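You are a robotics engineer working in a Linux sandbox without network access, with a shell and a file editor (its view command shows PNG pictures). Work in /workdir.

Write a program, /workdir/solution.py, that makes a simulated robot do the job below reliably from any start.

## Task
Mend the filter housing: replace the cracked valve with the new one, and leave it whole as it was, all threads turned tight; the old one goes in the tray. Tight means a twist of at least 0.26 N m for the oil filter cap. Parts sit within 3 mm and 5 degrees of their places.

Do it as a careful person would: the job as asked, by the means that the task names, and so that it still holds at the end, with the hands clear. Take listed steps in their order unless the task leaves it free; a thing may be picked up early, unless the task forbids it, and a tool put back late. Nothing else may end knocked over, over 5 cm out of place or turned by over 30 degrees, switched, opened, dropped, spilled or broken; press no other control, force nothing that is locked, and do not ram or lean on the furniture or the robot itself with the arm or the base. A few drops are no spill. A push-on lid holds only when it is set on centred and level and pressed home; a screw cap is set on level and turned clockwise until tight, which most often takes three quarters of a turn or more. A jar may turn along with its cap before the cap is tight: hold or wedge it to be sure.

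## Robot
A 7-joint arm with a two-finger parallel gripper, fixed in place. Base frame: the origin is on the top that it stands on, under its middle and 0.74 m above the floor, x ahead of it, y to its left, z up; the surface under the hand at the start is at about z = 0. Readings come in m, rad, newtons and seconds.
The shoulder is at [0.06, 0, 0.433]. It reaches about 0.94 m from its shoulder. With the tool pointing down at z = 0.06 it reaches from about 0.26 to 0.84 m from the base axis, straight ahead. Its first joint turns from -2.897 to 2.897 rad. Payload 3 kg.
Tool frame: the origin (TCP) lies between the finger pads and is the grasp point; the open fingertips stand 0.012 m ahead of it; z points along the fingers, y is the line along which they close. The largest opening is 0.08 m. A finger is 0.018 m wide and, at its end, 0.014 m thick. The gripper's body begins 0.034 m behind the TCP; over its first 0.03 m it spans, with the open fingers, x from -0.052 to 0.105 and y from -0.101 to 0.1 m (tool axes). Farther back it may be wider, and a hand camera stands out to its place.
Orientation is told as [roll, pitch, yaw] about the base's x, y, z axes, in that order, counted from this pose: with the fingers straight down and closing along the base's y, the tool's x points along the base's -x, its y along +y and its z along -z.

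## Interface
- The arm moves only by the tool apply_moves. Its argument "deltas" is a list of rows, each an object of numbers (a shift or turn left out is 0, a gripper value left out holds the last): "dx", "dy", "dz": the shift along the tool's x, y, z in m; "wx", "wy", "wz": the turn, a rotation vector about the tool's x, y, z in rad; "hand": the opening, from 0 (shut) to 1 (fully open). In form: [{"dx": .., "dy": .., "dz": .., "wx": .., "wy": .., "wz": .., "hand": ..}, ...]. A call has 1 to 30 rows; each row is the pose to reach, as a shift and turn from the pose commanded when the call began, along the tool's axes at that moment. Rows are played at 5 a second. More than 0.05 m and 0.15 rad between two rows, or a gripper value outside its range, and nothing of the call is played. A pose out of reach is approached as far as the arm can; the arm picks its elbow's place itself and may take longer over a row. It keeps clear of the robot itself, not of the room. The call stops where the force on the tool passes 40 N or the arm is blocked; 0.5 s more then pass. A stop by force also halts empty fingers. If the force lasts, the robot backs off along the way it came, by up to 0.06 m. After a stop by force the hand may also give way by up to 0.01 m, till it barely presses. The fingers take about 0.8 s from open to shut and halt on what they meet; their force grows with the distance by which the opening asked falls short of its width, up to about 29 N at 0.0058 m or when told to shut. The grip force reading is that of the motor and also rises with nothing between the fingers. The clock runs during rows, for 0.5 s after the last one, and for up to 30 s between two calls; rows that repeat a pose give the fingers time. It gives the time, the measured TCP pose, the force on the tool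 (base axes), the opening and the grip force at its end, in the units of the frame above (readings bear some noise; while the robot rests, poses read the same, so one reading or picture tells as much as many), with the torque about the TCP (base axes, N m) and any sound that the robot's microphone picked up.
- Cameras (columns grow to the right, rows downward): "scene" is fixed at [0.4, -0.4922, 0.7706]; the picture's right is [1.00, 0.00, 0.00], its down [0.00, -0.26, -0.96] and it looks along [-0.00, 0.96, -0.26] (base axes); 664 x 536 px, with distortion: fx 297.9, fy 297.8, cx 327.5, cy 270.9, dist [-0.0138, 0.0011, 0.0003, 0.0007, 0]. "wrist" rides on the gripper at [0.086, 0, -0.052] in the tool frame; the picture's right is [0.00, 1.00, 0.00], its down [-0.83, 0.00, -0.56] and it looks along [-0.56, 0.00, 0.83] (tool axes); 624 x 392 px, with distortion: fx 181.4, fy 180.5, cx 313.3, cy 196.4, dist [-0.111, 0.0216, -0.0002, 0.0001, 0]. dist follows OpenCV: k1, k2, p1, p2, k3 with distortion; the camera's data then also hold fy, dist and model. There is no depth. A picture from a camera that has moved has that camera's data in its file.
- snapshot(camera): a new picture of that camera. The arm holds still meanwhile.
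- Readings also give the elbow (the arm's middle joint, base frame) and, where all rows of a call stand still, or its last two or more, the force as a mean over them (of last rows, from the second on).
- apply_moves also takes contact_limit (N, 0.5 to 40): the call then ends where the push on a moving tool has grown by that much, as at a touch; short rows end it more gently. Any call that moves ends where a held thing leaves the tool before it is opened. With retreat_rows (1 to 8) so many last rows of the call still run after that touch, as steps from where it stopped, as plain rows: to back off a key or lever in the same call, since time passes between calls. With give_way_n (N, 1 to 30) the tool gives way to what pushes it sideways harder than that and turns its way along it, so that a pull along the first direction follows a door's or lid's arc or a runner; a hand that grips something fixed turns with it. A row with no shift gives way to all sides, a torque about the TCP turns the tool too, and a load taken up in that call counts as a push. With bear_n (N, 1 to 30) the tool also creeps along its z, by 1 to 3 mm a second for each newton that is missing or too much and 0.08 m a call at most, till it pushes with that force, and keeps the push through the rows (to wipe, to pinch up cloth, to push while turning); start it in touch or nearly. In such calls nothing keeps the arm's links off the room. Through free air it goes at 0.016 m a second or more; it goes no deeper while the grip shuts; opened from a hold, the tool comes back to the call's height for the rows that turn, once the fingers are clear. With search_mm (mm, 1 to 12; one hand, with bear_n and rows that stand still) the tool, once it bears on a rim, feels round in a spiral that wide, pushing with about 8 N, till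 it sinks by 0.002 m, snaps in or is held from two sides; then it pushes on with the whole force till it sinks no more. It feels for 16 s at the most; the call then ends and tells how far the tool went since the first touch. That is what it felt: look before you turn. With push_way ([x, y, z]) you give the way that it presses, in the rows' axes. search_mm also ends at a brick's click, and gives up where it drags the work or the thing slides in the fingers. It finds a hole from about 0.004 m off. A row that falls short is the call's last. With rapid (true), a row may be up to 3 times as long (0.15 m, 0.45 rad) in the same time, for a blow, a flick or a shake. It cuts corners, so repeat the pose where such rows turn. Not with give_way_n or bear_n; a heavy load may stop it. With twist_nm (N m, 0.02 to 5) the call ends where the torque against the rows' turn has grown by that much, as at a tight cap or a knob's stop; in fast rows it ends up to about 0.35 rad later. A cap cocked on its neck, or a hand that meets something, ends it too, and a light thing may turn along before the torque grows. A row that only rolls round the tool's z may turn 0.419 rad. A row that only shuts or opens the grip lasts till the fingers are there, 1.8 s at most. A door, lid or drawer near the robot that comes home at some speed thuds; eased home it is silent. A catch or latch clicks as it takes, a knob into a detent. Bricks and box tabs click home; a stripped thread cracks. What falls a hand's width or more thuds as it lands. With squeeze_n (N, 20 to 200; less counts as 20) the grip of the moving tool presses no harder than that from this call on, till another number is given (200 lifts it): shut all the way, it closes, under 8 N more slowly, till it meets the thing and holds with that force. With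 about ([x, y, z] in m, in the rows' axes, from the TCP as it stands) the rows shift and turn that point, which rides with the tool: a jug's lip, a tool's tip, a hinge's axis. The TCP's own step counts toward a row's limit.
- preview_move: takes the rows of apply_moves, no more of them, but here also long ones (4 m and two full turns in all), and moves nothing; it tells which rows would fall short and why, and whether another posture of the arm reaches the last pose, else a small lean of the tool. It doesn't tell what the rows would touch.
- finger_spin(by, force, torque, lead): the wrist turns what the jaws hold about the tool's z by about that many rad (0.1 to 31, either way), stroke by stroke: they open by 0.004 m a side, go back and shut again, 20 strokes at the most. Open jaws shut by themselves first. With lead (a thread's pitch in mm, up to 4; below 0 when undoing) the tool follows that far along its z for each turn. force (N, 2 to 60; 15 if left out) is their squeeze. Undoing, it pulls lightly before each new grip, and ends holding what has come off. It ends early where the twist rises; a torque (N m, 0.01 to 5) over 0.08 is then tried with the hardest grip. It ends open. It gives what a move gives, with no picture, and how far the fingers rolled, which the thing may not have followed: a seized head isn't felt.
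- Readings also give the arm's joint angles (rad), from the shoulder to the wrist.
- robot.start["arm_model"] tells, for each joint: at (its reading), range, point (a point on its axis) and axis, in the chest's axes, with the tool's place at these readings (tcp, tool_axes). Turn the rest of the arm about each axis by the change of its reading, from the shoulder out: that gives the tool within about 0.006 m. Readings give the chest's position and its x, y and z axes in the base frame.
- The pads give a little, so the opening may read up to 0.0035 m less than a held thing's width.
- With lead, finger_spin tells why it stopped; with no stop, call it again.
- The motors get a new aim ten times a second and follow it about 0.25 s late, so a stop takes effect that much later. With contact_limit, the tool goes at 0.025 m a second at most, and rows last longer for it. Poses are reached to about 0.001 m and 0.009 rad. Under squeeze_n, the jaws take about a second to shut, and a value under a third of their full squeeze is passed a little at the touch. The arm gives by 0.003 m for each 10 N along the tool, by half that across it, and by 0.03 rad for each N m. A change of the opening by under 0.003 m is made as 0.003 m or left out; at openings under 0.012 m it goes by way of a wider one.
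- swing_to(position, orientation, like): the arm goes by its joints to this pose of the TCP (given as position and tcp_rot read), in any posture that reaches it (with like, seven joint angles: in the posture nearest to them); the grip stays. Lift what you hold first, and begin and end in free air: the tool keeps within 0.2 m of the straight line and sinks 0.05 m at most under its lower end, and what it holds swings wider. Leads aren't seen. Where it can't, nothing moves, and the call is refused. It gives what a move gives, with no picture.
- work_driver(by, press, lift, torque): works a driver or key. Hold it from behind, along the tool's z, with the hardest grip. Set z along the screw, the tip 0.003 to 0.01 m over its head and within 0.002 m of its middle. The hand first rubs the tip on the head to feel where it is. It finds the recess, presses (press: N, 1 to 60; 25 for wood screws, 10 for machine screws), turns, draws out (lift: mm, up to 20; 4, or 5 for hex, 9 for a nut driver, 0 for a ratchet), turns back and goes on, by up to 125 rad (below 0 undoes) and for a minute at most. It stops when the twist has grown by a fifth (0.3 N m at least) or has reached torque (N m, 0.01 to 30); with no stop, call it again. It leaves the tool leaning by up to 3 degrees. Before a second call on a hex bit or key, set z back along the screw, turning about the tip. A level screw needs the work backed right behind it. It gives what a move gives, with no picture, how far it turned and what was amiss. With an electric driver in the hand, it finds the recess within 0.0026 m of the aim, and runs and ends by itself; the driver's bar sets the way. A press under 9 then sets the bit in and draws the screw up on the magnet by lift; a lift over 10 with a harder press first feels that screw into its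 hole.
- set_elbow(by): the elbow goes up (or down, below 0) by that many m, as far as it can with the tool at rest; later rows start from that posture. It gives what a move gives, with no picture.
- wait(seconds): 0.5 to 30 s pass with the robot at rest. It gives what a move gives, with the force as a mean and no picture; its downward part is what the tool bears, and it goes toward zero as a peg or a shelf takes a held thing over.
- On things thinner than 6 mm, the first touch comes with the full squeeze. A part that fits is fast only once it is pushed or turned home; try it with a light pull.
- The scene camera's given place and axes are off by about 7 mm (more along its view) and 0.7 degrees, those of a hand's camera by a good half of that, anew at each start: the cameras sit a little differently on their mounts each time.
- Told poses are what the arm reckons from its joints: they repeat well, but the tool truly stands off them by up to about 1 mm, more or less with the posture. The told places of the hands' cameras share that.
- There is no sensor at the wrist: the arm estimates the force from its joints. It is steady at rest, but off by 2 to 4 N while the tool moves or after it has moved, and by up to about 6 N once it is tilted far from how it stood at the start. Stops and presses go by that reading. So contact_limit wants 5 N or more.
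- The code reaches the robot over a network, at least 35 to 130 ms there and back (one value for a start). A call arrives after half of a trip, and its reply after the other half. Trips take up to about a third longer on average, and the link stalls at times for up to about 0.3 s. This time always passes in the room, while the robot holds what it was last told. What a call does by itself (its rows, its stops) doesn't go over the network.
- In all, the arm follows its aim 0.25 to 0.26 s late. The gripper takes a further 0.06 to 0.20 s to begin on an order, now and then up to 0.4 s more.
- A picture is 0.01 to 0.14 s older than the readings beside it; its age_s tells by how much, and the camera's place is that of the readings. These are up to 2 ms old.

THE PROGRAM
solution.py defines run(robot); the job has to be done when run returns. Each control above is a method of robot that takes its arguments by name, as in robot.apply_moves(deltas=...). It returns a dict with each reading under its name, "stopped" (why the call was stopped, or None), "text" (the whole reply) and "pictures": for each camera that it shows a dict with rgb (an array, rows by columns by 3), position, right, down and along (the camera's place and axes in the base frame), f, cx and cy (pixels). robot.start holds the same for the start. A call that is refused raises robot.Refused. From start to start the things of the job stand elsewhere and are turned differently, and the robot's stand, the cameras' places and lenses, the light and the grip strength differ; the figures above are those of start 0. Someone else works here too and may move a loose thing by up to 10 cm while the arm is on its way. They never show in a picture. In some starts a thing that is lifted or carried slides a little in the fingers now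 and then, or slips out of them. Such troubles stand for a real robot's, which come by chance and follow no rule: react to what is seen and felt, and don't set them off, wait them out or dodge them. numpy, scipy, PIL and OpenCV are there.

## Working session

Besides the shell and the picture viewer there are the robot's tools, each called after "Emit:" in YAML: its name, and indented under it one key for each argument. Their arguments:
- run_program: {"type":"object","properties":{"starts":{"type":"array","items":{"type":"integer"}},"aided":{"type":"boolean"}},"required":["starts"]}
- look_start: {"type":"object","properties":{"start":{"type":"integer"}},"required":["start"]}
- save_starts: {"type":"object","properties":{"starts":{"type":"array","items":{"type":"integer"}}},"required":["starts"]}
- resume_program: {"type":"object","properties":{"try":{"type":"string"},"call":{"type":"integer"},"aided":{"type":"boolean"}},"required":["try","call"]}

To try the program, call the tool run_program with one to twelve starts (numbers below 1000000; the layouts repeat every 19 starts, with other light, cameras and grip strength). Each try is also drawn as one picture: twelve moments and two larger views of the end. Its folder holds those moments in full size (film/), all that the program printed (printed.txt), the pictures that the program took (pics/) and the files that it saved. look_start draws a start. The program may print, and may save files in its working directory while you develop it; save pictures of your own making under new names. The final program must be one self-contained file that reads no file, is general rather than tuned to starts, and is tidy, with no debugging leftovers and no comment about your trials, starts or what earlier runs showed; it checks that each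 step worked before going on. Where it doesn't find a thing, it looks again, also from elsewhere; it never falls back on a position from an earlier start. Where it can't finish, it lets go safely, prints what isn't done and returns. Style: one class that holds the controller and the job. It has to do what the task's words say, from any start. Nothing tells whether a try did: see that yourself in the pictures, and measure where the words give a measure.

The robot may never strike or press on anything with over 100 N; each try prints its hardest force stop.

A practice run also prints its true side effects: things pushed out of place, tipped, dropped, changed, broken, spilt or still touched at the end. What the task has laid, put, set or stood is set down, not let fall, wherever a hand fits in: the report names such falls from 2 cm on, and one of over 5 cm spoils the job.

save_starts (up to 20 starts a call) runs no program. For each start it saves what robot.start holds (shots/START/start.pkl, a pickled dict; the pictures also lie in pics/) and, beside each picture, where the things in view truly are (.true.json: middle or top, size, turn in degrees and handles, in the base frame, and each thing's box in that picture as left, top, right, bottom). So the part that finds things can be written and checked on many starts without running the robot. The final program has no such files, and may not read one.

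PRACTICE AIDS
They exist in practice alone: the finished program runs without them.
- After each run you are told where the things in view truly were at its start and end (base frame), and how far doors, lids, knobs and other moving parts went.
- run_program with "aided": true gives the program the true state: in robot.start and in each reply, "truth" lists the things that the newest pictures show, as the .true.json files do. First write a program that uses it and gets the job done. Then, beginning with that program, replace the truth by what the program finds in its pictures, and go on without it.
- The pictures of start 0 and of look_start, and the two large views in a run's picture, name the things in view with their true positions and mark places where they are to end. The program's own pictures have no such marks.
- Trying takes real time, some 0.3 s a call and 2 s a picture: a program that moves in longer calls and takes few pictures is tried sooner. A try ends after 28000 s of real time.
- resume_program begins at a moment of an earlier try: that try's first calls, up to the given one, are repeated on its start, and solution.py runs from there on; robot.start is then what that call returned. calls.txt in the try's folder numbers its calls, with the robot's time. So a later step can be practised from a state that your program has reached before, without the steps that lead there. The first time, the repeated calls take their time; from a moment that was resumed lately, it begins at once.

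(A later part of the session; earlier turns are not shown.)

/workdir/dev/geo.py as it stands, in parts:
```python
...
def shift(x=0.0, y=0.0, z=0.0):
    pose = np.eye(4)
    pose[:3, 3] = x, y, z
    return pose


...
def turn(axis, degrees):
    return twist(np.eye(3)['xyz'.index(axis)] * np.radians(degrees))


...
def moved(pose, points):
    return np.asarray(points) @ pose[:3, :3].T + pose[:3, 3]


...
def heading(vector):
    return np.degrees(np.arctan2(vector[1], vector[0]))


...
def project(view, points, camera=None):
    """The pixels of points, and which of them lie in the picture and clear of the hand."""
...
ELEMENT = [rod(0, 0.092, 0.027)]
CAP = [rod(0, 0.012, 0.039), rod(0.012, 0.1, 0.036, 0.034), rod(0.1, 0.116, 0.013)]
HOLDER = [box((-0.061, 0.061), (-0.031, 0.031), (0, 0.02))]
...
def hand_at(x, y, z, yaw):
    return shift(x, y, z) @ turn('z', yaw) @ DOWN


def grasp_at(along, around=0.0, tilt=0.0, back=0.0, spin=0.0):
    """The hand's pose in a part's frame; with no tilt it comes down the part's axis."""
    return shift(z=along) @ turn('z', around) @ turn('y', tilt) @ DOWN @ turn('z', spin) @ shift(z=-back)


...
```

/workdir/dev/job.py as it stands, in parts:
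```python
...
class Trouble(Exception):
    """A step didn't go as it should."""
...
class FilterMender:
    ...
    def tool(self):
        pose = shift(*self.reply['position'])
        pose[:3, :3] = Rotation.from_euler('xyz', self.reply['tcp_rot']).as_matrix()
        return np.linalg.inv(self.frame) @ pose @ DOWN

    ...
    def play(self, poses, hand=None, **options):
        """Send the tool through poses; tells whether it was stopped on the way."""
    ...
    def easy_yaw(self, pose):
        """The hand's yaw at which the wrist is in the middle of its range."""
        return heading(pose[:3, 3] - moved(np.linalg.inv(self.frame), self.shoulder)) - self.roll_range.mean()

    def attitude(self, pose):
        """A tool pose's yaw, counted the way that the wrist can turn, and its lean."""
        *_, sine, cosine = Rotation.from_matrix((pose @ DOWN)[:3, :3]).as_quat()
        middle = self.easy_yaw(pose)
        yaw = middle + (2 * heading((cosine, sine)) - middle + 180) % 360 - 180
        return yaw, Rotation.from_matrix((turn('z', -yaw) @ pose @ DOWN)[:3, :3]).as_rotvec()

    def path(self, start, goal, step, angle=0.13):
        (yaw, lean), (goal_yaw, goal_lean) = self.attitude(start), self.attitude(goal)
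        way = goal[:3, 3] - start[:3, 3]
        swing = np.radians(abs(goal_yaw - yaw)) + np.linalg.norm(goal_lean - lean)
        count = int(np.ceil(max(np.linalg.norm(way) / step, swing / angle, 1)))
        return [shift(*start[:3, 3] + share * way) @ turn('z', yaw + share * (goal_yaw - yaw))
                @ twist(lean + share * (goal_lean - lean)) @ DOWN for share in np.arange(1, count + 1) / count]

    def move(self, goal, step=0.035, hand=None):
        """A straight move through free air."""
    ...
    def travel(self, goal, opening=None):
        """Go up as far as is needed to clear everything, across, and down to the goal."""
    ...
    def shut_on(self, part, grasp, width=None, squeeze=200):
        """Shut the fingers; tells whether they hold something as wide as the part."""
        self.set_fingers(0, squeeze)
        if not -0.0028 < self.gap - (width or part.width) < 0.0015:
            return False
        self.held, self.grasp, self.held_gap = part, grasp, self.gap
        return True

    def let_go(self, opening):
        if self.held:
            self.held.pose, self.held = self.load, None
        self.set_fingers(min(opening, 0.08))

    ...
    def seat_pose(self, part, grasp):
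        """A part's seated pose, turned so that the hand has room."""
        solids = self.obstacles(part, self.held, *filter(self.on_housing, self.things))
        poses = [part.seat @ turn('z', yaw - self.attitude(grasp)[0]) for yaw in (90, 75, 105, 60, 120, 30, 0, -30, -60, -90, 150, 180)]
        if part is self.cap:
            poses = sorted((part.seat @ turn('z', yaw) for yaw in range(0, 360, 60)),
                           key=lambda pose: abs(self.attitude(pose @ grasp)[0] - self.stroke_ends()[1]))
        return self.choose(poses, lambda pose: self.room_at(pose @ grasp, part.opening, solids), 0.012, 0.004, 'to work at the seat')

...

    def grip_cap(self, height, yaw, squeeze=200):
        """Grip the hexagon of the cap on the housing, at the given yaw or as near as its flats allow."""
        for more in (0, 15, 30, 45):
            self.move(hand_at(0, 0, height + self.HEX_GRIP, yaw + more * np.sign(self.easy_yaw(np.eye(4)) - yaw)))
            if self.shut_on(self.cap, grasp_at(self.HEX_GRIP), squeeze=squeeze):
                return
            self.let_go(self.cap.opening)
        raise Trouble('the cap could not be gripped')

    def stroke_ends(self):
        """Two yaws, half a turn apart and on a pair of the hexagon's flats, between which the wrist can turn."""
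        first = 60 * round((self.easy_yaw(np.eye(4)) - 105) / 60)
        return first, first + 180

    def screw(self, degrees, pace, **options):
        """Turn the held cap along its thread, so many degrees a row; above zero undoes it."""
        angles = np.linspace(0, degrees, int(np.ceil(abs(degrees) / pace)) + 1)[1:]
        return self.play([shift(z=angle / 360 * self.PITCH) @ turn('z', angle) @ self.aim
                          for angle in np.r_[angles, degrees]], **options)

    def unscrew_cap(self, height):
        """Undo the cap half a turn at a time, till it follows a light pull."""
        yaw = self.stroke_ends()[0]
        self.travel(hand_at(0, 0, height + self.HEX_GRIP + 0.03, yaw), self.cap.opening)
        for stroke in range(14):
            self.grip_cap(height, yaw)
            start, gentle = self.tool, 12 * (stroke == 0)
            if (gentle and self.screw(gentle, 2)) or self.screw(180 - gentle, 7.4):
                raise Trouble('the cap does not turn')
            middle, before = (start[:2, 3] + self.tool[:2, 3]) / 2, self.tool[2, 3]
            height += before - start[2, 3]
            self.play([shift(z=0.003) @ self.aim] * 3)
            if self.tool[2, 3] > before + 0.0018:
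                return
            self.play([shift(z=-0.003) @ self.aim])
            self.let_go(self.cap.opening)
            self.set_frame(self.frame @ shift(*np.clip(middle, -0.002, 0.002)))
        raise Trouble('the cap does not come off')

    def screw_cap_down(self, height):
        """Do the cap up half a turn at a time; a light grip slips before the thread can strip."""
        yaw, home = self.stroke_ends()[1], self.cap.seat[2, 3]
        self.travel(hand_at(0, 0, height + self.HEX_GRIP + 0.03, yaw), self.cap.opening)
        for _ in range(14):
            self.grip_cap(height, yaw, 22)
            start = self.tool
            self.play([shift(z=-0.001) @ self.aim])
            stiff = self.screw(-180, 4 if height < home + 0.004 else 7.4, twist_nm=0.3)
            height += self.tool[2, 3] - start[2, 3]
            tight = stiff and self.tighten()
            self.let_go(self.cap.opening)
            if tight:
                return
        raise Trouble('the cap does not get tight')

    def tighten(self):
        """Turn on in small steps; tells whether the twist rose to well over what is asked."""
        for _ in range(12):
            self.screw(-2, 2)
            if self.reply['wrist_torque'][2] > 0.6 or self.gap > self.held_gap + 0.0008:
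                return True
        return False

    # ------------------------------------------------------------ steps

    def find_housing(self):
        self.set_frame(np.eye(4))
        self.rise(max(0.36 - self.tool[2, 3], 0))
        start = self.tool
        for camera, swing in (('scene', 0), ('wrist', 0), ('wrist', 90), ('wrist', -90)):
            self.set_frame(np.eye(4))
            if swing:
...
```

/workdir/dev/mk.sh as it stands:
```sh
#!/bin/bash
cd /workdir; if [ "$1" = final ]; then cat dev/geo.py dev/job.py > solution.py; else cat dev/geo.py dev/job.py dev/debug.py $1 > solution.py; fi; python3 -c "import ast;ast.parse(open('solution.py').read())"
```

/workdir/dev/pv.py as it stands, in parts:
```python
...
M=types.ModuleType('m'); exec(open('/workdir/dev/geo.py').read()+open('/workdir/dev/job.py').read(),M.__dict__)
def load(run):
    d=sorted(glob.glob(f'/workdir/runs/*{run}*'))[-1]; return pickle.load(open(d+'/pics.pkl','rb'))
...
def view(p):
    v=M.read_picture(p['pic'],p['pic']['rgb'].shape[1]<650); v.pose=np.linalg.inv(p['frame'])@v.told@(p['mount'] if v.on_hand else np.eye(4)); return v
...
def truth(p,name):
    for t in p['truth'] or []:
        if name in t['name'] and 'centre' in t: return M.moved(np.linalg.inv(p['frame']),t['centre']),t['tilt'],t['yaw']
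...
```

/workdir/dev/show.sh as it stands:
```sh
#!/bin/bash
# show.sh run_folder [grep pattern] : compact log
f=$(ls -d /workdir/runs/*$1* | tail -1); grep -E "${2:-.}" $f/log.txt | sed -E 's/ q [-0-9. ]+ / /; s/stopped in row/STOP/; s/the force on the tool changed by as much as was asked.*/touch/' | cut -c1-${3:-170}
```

View /workdir/runs/024_start2/film.png

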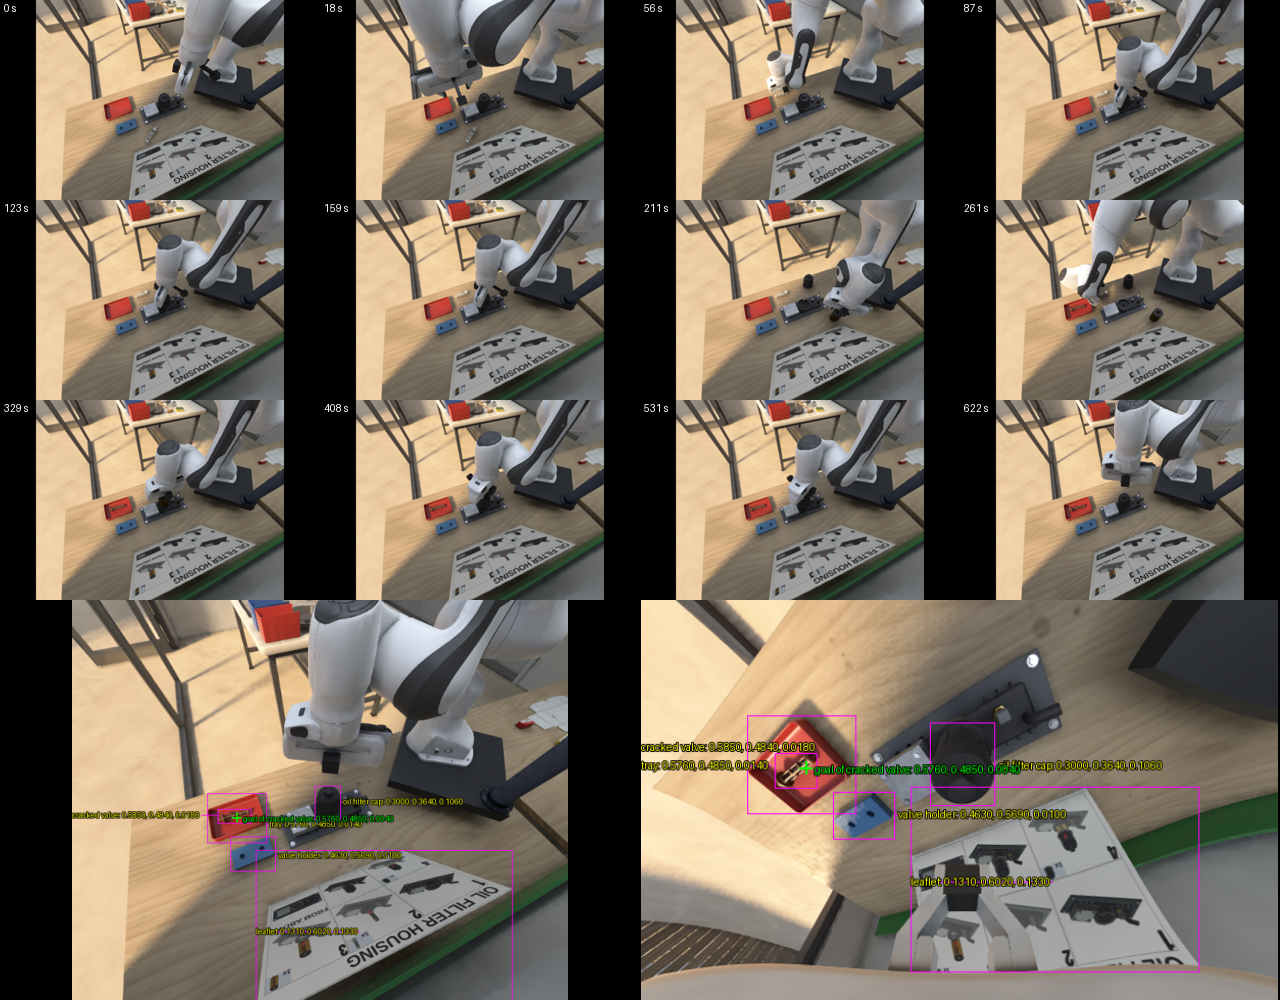

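```bash
cd /workdir; dev/show.sh 024 'FOUND|HOLD|PROBE|TRAY|TROUBLE|snapshot|STOP|stopped|snap|pop' 150 | head -70; python3 dev/pv.py 024 182 195 191 187
```

```text
2 snapshot picture<find_housing<attempt
4 snapshot picture<find_housing<attempt
6 snapshot picture<calibrate<find_housing
8 snapshot picture<calibrate<find_housing
10 snapshot picture<calibrate<find_housing
12 snapshot picture<calibrate<find_housing
   FOUND new valve 136.0 132.0 13.1 err 0.7 0.4 0.1 tilt 95/94
16 snapshot picture<take<ready_valve
   FOUND new valve 134.3 132.8 13.1 err -1.1 1.2 0.1 tilt 95/94
19 feel<take<ready_valve t44 p 108.8 114.2 37.9 F -1 -3 -0 Tz0.08 gap18.1 STOP 8: touch
27 snapshot picture<_hold<set_down
   HOLD new valve err 0.3 0.9 0.6 tilt 94.7/95
29 feel<set_down<lay_valve t58 p 67.9 -159.4 38.9 F -1 -1 1 Tz-0.04 gap2.7 STOP 9: touch
89 snapshot picture<_hold<set_down
   HOLD cap err 0.7 0.2 -0.2 tilt 0.2/0
91 feel<set_down<park t183 p -110.3 -163.9 114.1 F 1 -1 -1 Tz0.09 gap23.5 STOP 8: touch
102 snapshot picture<_hold<set_down
   HOLD element err 0.3 -0.6 -0.6 tilt 0.3/1
104 feel<set_down<park t209 p -150.6 140.0 77.7 F -1 -1 1 Tz-0.18 gap54.0 STOP 9: touch
112 move<rise<pull_valve t228 p 0.7 -4.8 132.6 F -0 -1 0 Tz-0.02 gap18.1 heard: pop
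117 snapshot picture<_hold<picture_from
   HOLD old valve err 0.7 0.6 -0.3 tilt 95.0/95
118 snapshot picture<picture_from<place_in_tray
   TRAY 286 -110 0
121 snapshot picture<_hold<set_down
   HOLD old valve err 0.9 -0.3 0.6 tilt 94.7/95
123 feel<set_down<lay_valve t244 p 249.9 -110.3 20.0 F -0 -1 1 Tz0.00 gap18.1 STOP 8: touch
126 snapshot picture<remove_valve<attempt
131 snapshot picture<take<fit_valve
   FOUND new valve 100.0 -160.3 13.1 err 0.1 -0.6 0.1 tilt 95/94
142 snapshot picture<_hold<fit_valve
   HOLD new valve err 0.9 0.2 0.2 tilt 0.1/0
144 feel<fit_valve<attempt t281 p 0.5 -5.5 124.4 F -1 -1 0 Tz0.06 gap18.3 STOP 14: touch
145 press<fit_valve<attempt t283 p 0.8 -5.9 115.7 F -5 -2 18 Tz-0.06 gap18.3 heard: snap
153 feel<probe<push_home t302 p -0.3 0.7 140.8 F -0 -2 0 Tz-0.05 gap0.0 STOP 14: touch
   PROBE 128.3
157 snapshot picture<take<fit_element
   FOUND element -150.6 140.2 46.0 err -0.1 0.2 0.0 tilt 0/0
166 snapshot picture<_hold<fit_element
   HOLD element err -0.2 0.0 0.2 tilt 0.4/1
168 feel<fit_element<attempt t324 p 0.4 0.5 203.2 F 0 -1 1 Tz-0.06 gap52.1 STOP 11: touch
180 feel<probe<push_home t350 p 0.2 0.0 151.0 F -1 0 2 Tz0.03 gap0.0 STOP 14: touch
   PROBE 138.5
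184 snapshot picture<take<fit_cap
   NOT FOUND cap -111 -164 58
187 snapshot picture<picture_from<look_for
191 snapshot picture<picture_from<look_for
   FOUND cap -112.9 -164.7 58.0 err -2.0 -0.7 0.0 tilt 0/0
195 snapshot picture<take<fit_cap
   NOT FOUND cap -111 -164 58
203 snapshot picture<_hold<fit_cap
   HOLD cap err 0.7 -1.0 -0.1 tilt 0.2/0
215 feel<probe<fit_cap t426 p 0.2 -0.5 185.7 F 1 -0 -0 Tz-0.05 gap0.0 STOP 22: touch
   PROBE 173.2
224 screw<screw_cap_down<fit_cap t442 p -0.4 0.5 168.8 F -0 -1 -0 Tz-0.07 gap23.7 STOP 3: the torque grew by the amount asked; the commanded pose i
247 screw<screw_cap_down<fit_cap t476 p -0.3 0.0 168.1 F -0 -0 -1 Tz-0.02 gap23.9 STOP 16: the torque grew by the amount asked; the commanded pose 
273 screw<screw_cap_down<fit_cap t511 p 0.2 0.3 167.6 F -1 -2 -0 Tz0.05 gap23.7 STOP 11: the torque grew by the amount asked; the commanded pose 
316 screw<screw_cap_down<fit_cap t601 p 0.0 -0.2 161.9 F -0 1 -1 Tz-0.63 gap23.9 STOP 5: the torque grew by the amount asked; the commanded pose i
330 feel<probe<fit_cap t620 p -0.2 0.4 176.7 F -1 -0 0 Tz-0.21 gap0.0 STOP 22: touch
   PROBE 164.2
```

```bash
cd /workdir; python3 dev/pv.py 024 184 195 157 203
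```

```text
(no output)
```

View /workdir/tmp/s.png

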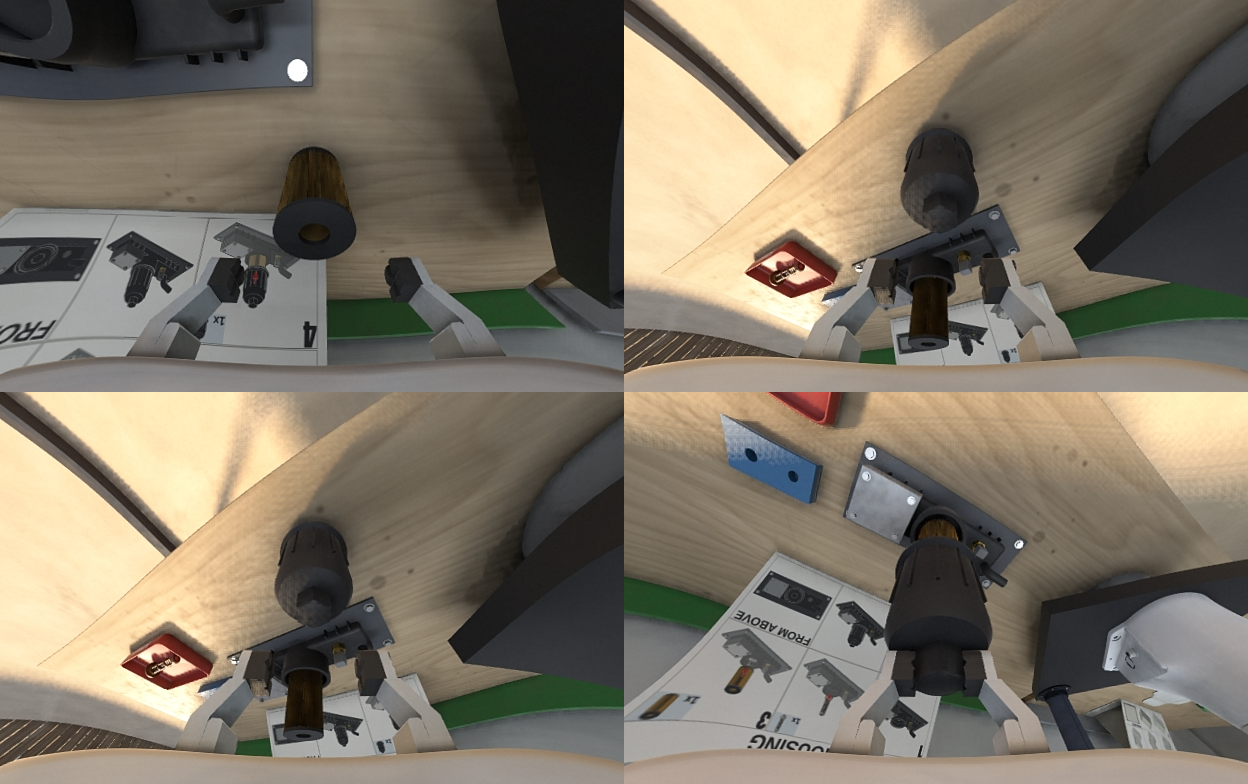

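```bash
cd /workdir; cat > dev/t17.py <<'E'
import sys; sys.path.insert(0,'dev')
from pv import *
P={p['n']:p for p in load('024_')}
ims=[]
for n,crop in ((184,(250,110,380,250)),(203,(240,130,400,310)),(89,(240,130,400,310))):
    p=P[n]; v=view(p); c=truth(p,'cap')[0]; pose=M.shift(c[0],c[1],c[2]-0.058)
    k=5; x0,y0,x1,y1=crop
    im=cv2.resize(np.uint8(255*(p['pic']['rgb'][y0:y1,x0:x1,::-1]/255.)**0.6),None,fx=k,fy=k,interpolation=cv2.INTER_CUBIC)
    for s in M.CAP:
        px=M.project(v,M.moved(pose,s.corners))[0]
        h=cv2.convexHull(np.float32((px-[x0,y0]+.5)*k))
        cv2.polylines(im,[np.int32(h)],True,(0,255,0),1)
    ims.append(cv2.copyMakeBorder(im,0,900-im.shape[0],0,0,0))
cv2.imwrite('tmp/s.png',np.hstack(ims[:2]))
E
python3 dev/t17.py
```

```text
(no output)
```

View /workdir/tmp/s.png

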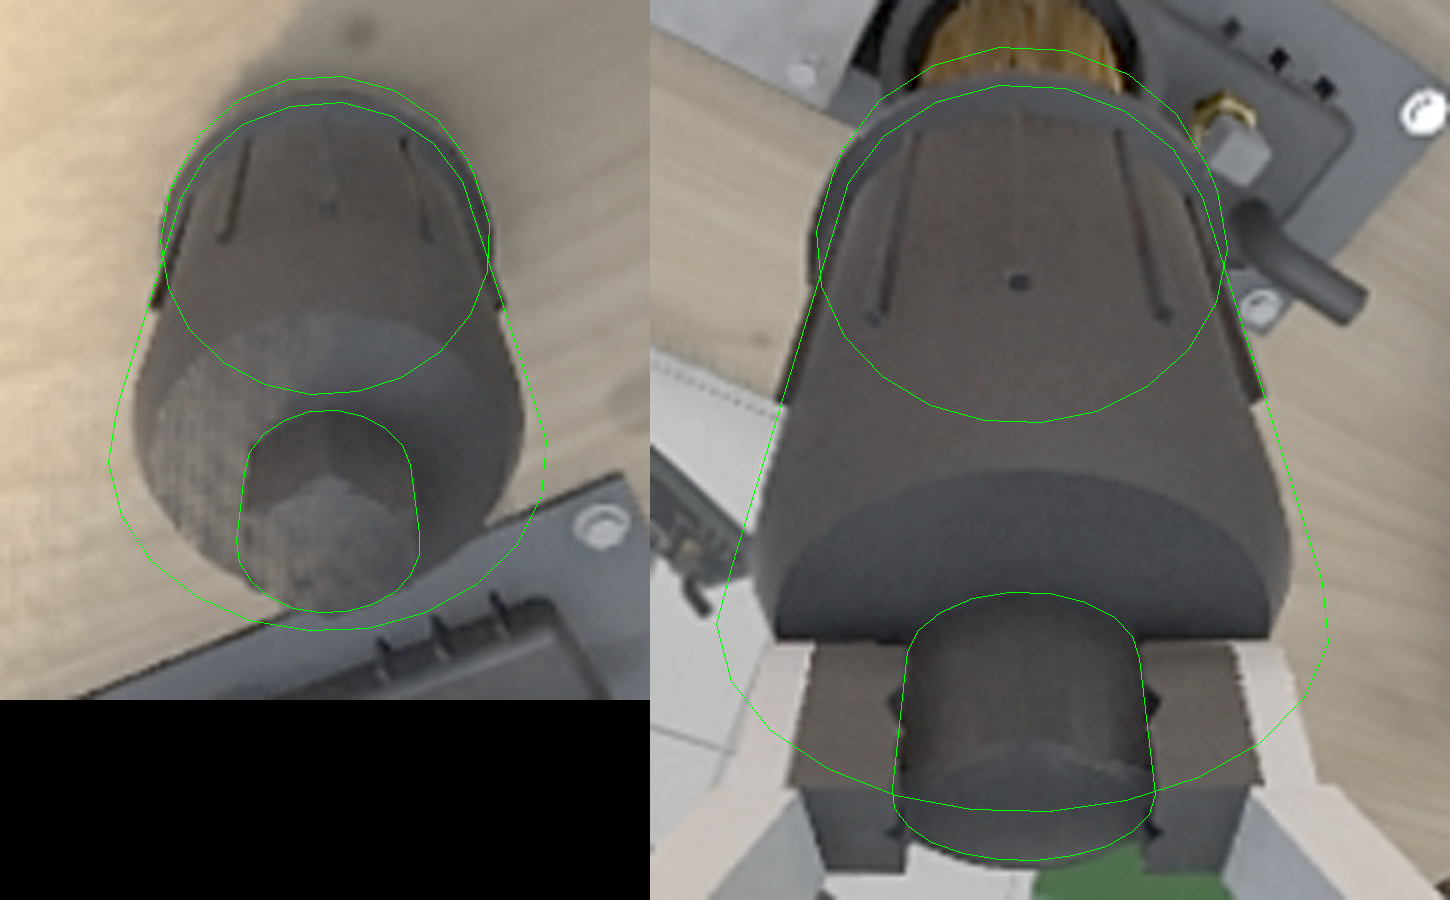

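```bash
cd /workdir; cat > dev/t17.py <<'E'
import sys; sys.path.insert(0,'dev')
from pv import *
P={p['n']:p for p in load('024_')}
ims=[]
rod=M.rod
CAP=[rod(0,0.012,0.032),rod(0.012,0.017,0.039),rod(0.017,0.062,0.035),rod(0.017,0.085,0.0335),rod(0.085,0.1,0.0335,0.0268),rod(0.1,0.116,0.013)]
for n,crop in ((184,(250,110,380,250)),(203,(240,130,400,310)),(131,None),(191,None),(187,None)):
    p=P[n]; v=view(p); t=truth(p,'cap')
    if t is None: continue
    c=t[0]; pose=M.shift(c[0],c[1],c[2]-0.058)
    px=M.project(v,M.moved(pose,np.vstack([s.corners for s in CAP])))[0]
    x0,y0=np.maximum(px.min(0).astype(int)-8,0); x1,y1=px.max(0).astype(int)+8
    k=600/max(y1-y0,x1-x0)
    im=cv2.resize(np.uint8(255*(p['pic']['rgb'][y0:y1,x0:x1,::-1]/255.)**0.6),None,fx=k,fy=k,interpolation=cv2.INTER_CUBIC)
    for s in CAP:
        px=M.project(v,M.moved(pose,s.corners))[0]
        h=cv2.convexHull(np.float32((px-[x0,y0]+.5)*k))
        cv2.polylines(im,[np.int32(h)],True,(0,255,0),1)
    ims.append(cv2.copyMakeBorder(im,0,610-im.shape[0],0,610-im.shape[1],0))
ims+=[ims[0]*0]*(6-len(ims))
cv2.imwrite('tmp/s.png',np.vstack([np.hstack(ims[:3]),np.hstack(ims[3:])]))
E
python3 dev/t17.py
```

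```text
Traceback (most recent call last):
  File "/workdir/dev/t17.py", line 14, in <module>
    im=cv2.resize(np.uint8(255*(p['pic']['rgb'][y0:y1,x0:x1,::-1]/255.)**0.6),None,fx=k,fy=k,interpolation=cv2.INTER_CUBIC)
cv2.error: OpenCV(4.12.0) /io/opencv/modules/imgproc/src/resize.cpp:4214: error: (-215:Assertion failed) !dsize.empty() in function 'resize'
```

View /workdir/tmp/s.png

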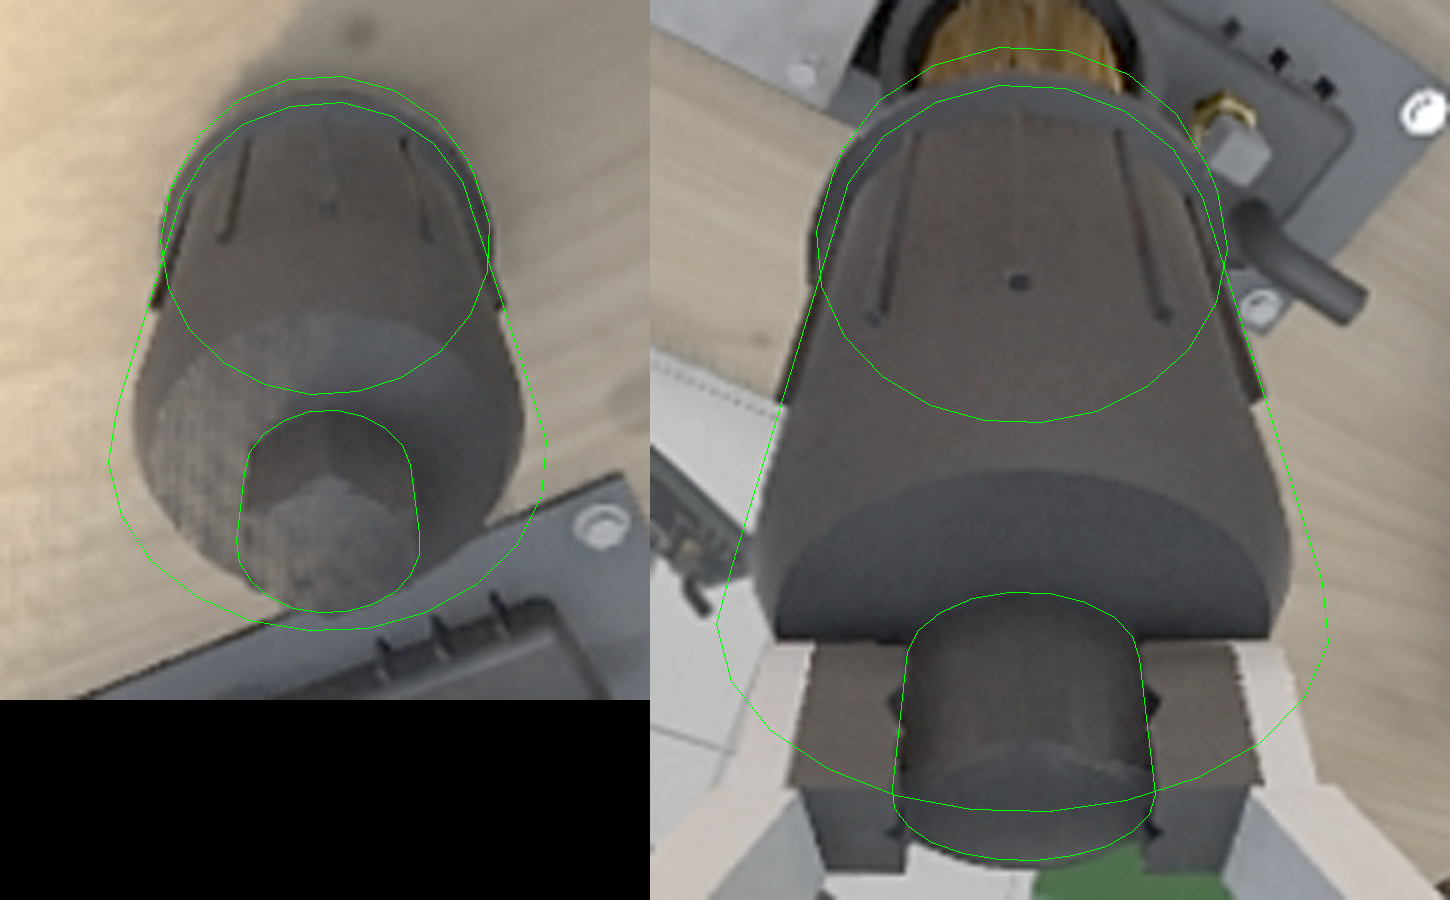

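```bash
cd /workdir; sed -i 's/(131,None),(191,None),(187,None)/(166,None),(191,None),(187,None),(102,None),(89,None)/; s/    k=600/    if min(x1-x0,y1-y0)<10 or x0>600 or y0>380: continue\n    k=600/' dev/t17.py; sed -i 's/^ims+=/ims=ims[:6]; ims+=/' dev/t17.py; python3 dev/t17.py && echo ok
```

```text
ok
```

View /workdir/tmp/s.png

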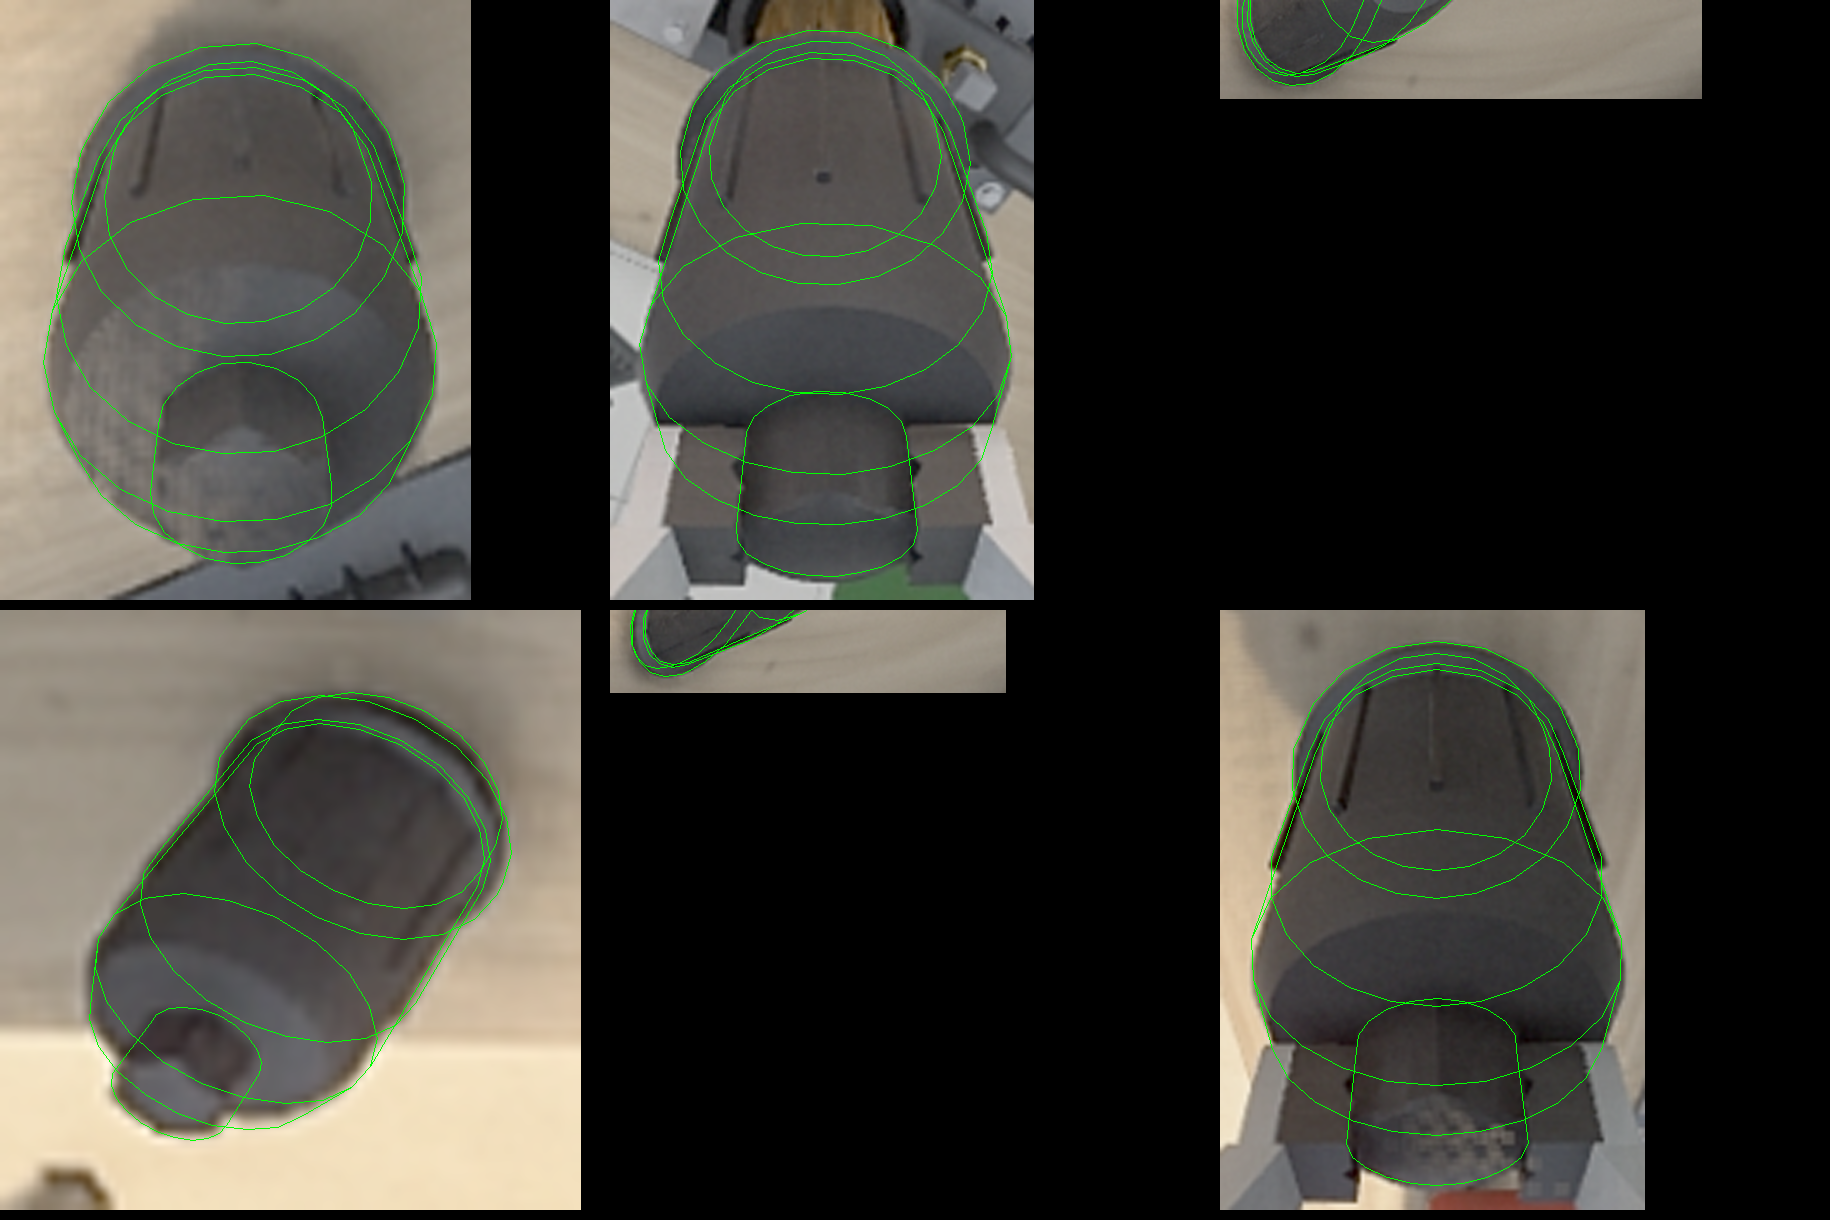

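```bash
cd /workdir; python3 - <<'E'
g=open('dev/geo.py').read()
g=g.replace("CAP = [rod(0, 0.012, 0.039), rod(0.012, 0.1, 0.036, 0.034), rod(0.1, 0.116, 0.013)]",
"CAP = [rod(0, 0.012, 0.033), rod(0.012, 0.017, 0.039), rod(0.017, 0.085, 0.035, 0.0335),\n       rod(0.085, 0.1, 0.0335, 0.0268), rod(0.1, 0.116, 0.013)]")
open('dev/geo.py','w').write(g)
s=open('dev/job.py').read()
old=s[s.index("    def grip_cap(self"):s.index("    def screw(self")]
new='''    def grip_cap(self, height, way, squeeze=200):
        """Grip the cap on the housing by a pair of flats, with the wrist wound back for half a turn that way."""
        wanted = self.easy_yaw(np.eye(4)) - 15 - 90 * way
        for more in (0, 15, 30, 45):
            flats = heading(self.cap.pose[:3, 0]) + more
            grasp = grasp_at(self.HEX_GRIP, 60 * round((wanted - flats) / 60))
            goal = shift(z=height) @ turn('z', flats) @ grasp
            if np.linalg.norm(self.tool[:3, 3] - goal[:3, 3]) > 0.005:
                self.travel(shift(z=0.03) @ goal, self.cap.opening)
            self.move(goal)
            if self.shut_on(self.cap, grasp, squeeze=squeeze):
                return
            self.let_go(self.cap.opening)
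        raise Trouble('the cap could not be gripped')

'''
s=s.replace(old,new)
s=s.replace('''        yaw = self.stroke_ends()[0]
        self.travel(hand_at(0, 0, height + self.HEX_GRIP + 0.03, yaw), self.cap.opening)
        for stroke in range(14):
            self.grip_cap(height, yaw)
''','''        for stroke in range(14):
            self.grip_cap(height, 1)
''')
old=s[s.index("    def screw_cap_down(self"):s.index("    # ------------------------------------------------------------ steps")]
new='''    def screw_cap_down(self, height):
        """Do the cap up half a turn at a time; a light grip slips before the thread can strip."""
        home = self.cap.seat[2, 3]
        for _ in range(14):
            self.grip_cap(height, -1, 22)
            start = self.tool
            self.play([shift(z=-0.001) @ self.aim])
            stiff = self.screw(-180, 4 if height < home + 0.003 else 7.4, twist_nm=0.45)
            height += self.tool[2, 3] - start[2, 3]
            tight = stiff and self.tighten()
            self.let_go(self.cap.opening)
            if tight:
                return
        raise Trouble('the cap does not get tight')

    def tighten(self):
        """Turn on in small steps; tells whether the twist rose to well over what is asked."""
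        on_flats = min(self.gap, self.held_gap)
        for _ in range(12):
            self.screw(-2, 2)
            if self.reply['wrist_torque'][2] > 0.6 or self.gap > on_flats + 0.0008:
                return True
        return False

'''
s=s.replace(old,new)
s=s.replace('''            poses = sorted((part.seat @ turn('z', yaw) for yaw in range(0, 360, 60)),
                           key=lambda pose: abs(self.attitude(pose @ grasp)[0] - self.stroke_ends()[1]))
''','''            poses = [part.seat @ turn('z', yaw) for yaw in (0, 180, 60, -60, 120, -120)]
''')
open('dev/job.py','w').write(s)
E
grep -n stroke_ends dev/job.py; dev/mk.sh
```

```text
(no output)
```

Emit:
run_program:
  starts: [0,1,3,4,5,6]
  aided: true

```text
start 0: the program ran to its end; ended at 254 s after 120 calls; force stops 0; side effects: filter element is still touched; picture: runs/025_start0/film.png
truly, at the start (base frame, m): new valve middle [0.274, 0.618, 0.013], turned -174.0 degrees; oil filter cap middle [0.23, 0.364, 0.106], turned 45.0 degrees; scrap tray top [0.505, 0.485, 0.004], turned 45.0 degrees; tray middle [0.505, 0.485, 0.014], turned 45.0 degrees; valve holder middle [0.392, 0.569, 0.01], turned 45.0 degrees
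truly, at the end (base frame, m): oil filter element middle [0.339, 0.196, 0.113], turned -24.0 degrees; new valve middle [0.406, 0.332, 0.014], turned 124.0 degrees; oil filter cap middle [0.025, 0.357, 0.058], turned -75.0 degrees; cracked valve middle [0.391, 0.256, 0.085], turned -23.0 degrees; scrap tray top [0.505, 0.485, 0.004], turned 45.0 degrees; tray middle [0.505, 0.485, 0.014], turned 45.0 degrees; valve holder middle [0.392, 0.569, 0.01], turned 45.0 degrees
remove_element: nothing was felt under the element
remove_element: nothing was felt under the element
remove_element: nothing was felt under the element
remove_element: nothing was felt under the element
Not done: remove element, remove valve, fit valve, fit element, fit cap
calls 120 sim 253.7 cpu 20

start 1: the program ran to its end; ended at 977 s after 457 calls; force stops 0; side effects: none; picture: runs/025_start1/film.png
truly, at the start (base frame, m): new valve middle [0.495, 0.487, 0.013], turned 84.0 degrees; oil filter cap middle [0.406, 0.329, 0.106], turned 45.0 degrees; scrap tray top [0.682, 0.449, 0.004], turned 45.0 degrees
truly, at the end (base frame, m): oil filter cap middle [0.406, 0.329, 0.106], turned 45.0 degrees; cracked valve middle [0.678, 0.453, 0.018], turned 135.0 degrees; scrap tray top [0.682, 0.449, 0.004], turned 45.0 degrees; leaflet middle [0.199, 0.499, 0.133], turned 43.0 degrees; valve holder middle [0.569, 0.534, 0.01], turned 45.0 degrees; tray middle [0.682, 0.449, 0.014], turned 45.0 degrees
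ready_valve: the new valve could not be gripped
calls 457 sim 977.0 cpu 116

start 3: the program ran to its end; ended at 564 s after 272 calls; force stops 0; side effects: none; picture: runs/025_start3/film.png
truly, at the start (base frame, m): new valve middle [0.609, -0.28, 0.016], turned -170.0 degrees; oil filter cap middle [0.47, -0.265, 0.106], turned -45.0 degrees; scrap tray top [0.59, -0.541, 0.004], turned -45.0 degrees; leaflet middle [0.701, -0.086, 0.133], turned -47.0 degrees
truly, at the end (base frame, m): oil filter cap middle [0.47, -0.265, 0.106], turned -39.0 degrees; cracked valve middle [0.594, -0.537, 0.018], turned 45.0 degrees; scrap tray top [0.59, -0.541, 0.004], turned -45.0 degrees; leaflet middle [0.701, -0.086, 0.133], turned -47.0 degrees; valve holder middle [0.675, -0.428, 0.01], turned -45.0 degrees; tray middle [0.59, -0.541, 0.014], turned -45.0 degrees
calls 272 sim 563.6 cpu 19

start 4: the program ran to its end; ended at 527 s after 262 calls; force stops 0; side effects: none; picture: runs/025_start4/film.png
truly, at the start (base frame, m): new valve middle [0.459, 0.701, 0.013], turned -52.0 degrees; oil filter cap middle [0.336, 0.4, 0.106], turned 45.0 degrees; scrap tray top [0.612, 0.52, 0.004], turned 45.0 degrees; leaflet middle [0.09, 0.553, 0.133], turned 58.0 degrees; valve holder middle [0.499, 0.605, 0.01], turned 45.0 degrees
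truly, at the end (base frame, m): oil filter cap middle [0.336, 0.4, 0.106], turned 46.0 degrees; cracked valve middle [0.608, 0.524, 0.018], turned 135.0 degrees; scrap tray top [0.612, 0.52, 0.004], turned 45.0 degrees; leaflet middle [0.09, 0.553, 0.133], turned 58.0 degrees; valve holder middle [0.499, 0.605, 0.01], turned 45.0 degrees; tray middle [0.612, 0.52, 0.014], turned 45.0 degrees
calls 262 sim 526.9 cpu 18

start 5: the program ran to its end; ended at 592 s after 283 calls; force stops 0; side effects: none; picture: runs/025_start5/film.png
truly, at the start (base frame, m): new valve middle [0.492, 0.362, 0.013], turned 14.0 degrees; oil filter cap middle [0.336, 0.4, 0.106], turned 45.0 degrees; scrap tray top [0.611, 0.52, 0.004], turned 45.0 degrees
truly, at the end (base frame, m): oil filter cap middle [0.336, 0.4, 0.106], turned 45.0 degrees; cracked valve middle [0.608, 0.524, 0.018], turned 135.0 degrees; scrap tray top [0.611, 0.52, 0.004], turned 45.0 degrees; leaflet middle [0.282, 0.62, 0.133], turned 44.0 degrees; valve holder middle [0.498, 0.605, 0.01], turned 45.0 degrees; tray middle [0.611, 0.52, 0.014], turned 45.0 degrees
fit_valve: the new valve slipped out of the fingers
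calls 283 sim 591.8 cpu 27

start 6: the program ran to its end; ended at 636 s after 307 calls; force stops 0; side effects: none; picture: runs/025_start6/film.png
truly, at the start (base frame, m): new valve middle [0.392, 0.422, 0.016], turned -99.0 degrees; oil filter cap middle [0.265, 0.329, 0.106], turned 45.0 degrees; scrap tray top [0.541, 0.449, 0.004], turned 45.0 degrees; leaflet middle [0.144, 0.517, 0.133], turned 43.0 degrees; valve holder middle [0.428, 0.534, 0.01], turned 45.0 degrees; tray middle [0.541, 0.449, 0.014], turned 45.0 degrees
truly, at the end (base frame, m): oil filter cap middle [0.265, 0.329, 0.106], turned 45.0 degrees; cracked valve middle [0.543, 0.447, 0.018], turned 136.0 degrees; scrap tray top [0.541, 0.449, 0.004], turned 45.0 degrees; leaflet middle [0.144, 0.517, 0.133], turned 43.0 degrees; valve holder middle [0.428, 0.534, 0.01], turned 45.0 degrees; tray middle [0.541, 0.449, 0.014], turned 45.0 degrees
ready_valve: the new valve slipped out of the fingers
ready_valve: the new valve slipped out of the fingers
calls 307 sim 636.0 cpu 44
```

```bash
cd /workdir; dev/show.sh 025_start0 . 170 | sed -n '88,150p'
```

```text
85 unscrew_cap<remove_cap<attempt t181 p -0.0 -0.0 172.6 F 0 1 -2 Tz-0.05 gap23.9 
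86 move<rise<remove_cap t183 p -0.2 -0.2 265.9 F 0 0 -2 Tz-0.01 gap23.9 
87 move<travel<set_down t188 p -149.8 140.1 265.4 F 1 -2 0 Tz0.02 gap23.9 
88 move<travel<set_down t190 p -149.4 139.8 133.3 F 0 -0 2 Tz0.12 gap23.9 
89 snapshot picture<_hold<set_down
   HOLD cap err 0.1 0.5 -1.2 tilt 0.2/0
90 feel<set_down<park t192 p -150.1 139.9 119.4 F -0 -0 2 Tz0.05 gap23.9 
91 feel<set_down<park t195 p -150.1 139.8 112.3 F 0 1 3 Tz0.10 gap23.9 STOP 10: touch
92 set_fingers<let_go<set_down t196 p -150.1 139.8 112.2 F 0 1 2 Tz0.08 gap44.8 
93 move<rise<set_down t198 p -150.1 139.8 152.2 F 0 -1 -1 Tz0.02 gap44.8 
94 move<travel<remove_element t199 p -149.7 140.5 164.2 F 1 -0 -0 Tz0.06 gap44.8 
95 move<travel<remove_element t201 p -0.7 -0.5 163.9 F 0 1 -0 Tz0.00 gap79.8 
96 feel<remove_element<attempt t206 p -0.0 0.4 124.6 F 2 0 2 Tz0.05 gap79.8 
97 set_fingers<shut_on<remove_element t208 p -0.0 0.4 124.6 F 2 0 2 Tz0.05 gap54.0 
98 set_fingers<shut_on<remove_element t208 p -0.0 0.4 124.6 F 2 0 2 Tz0.05 gap54.0 
99 move<rise<remove_element t213 p 0.0 0.5 220.4 F 1 -0 -1 Tz0.03 gap54.0 heard: pop
100 move<travel<set_down t216 p -71.1 -194.3 219.6 F -0 0 -1 Tz0.11 gap54.0 
101 move<travel<set_down t217 p -69.8 -194.5 98.4 F 1 -1 1 Tz0.24 gap52.1 
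102 snapshot picture<_hold<set_down
   HOLD element err -23.2 0.2 -12.6 tilt 0.3/53
103 feel<set_down<park t220 p -69.8 -195.6 84.5 F 0 0 4 Tz0.16 gap52.1 
104 feel<set_down<park t224 p -69.8 -195.0 66.3 F -0 -1 5 Tz0.06 gap52.1 
   TROUBLE nothing was felt under the element
105 move<travel<set_down t226 p -70.0 -195.3 97.5 F -0 -1 -1 Tz0.05 gap52.1 
106 move<travel<set_down t227 p -69.7 -195.5 98.6 F -1 -1 -1 Tz0.01 gap52.1 
107 snapshot picture<_hold<set_down
   HOLD element err -28.2 -0.2 -19.4 tilt 0.0/67
108 feel<set_down<park t229 p -69.7 -194.6 83.9 F -1 -1 1 Tz0.15 gap52.1 
109 feel<set_down<park t234 p -70.2 -195.2 66.0 F 0 -0 0 Tz0.00 gap52.1 
   TROUBLE nothing was felt under the element
110 move<travel<set_down t235 p -70.4 -194.8 97.7 F -0 1 -1 Tz0.01 gap52.1 
111 move<travel<set_down t236 p -70.2 -194.8 97.6 F -0 1 -1 Tz0.01 gap52.1 
112 snapshot picture<_hold<set_down
   HOLD element err -28.0 -0.1 -19.4 tilt 0.0/67
113 feel<set_down<park t238 p -69.5 -195.0 84.6 F -1 1 1 Tz0.16 gap52.1 
114 feel<set_down<park t243 p -69.4 -195.4 66.8 F -0 1 3 Tz0.04 gap52.1 
   TROUBLE nothing was felt under the element
115 move<travel<set_down t244 p -69.2 -196.0 98.1 F -0 0 -1 Tz0.01 gap52.1 
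116 move<travel<set_down t246 p -69.7 -194.4 98.3 F 0 -1 -1 Tz0.15 gap52.1 
117 snapshot picture<_hold<set_down
   HOLD element err -28.2 -0.5 -18.7 tilt 0.0/67
118 feel<set_down<park t248 p -69.9 -195.2 83.6 F 0 0 1 Tz0.09 gap52.1 
119 feel<set_down<park t252 p -69.8 -195.5 66.3 F -0 1 2 Tz-0.04 gap52.1 
   TROUBLE nothing was felt under the element
120 move<rise<run t254 p -70.2 -195.7 126.5 F 0 1 -1 Tz0.06 gap52.1 
```

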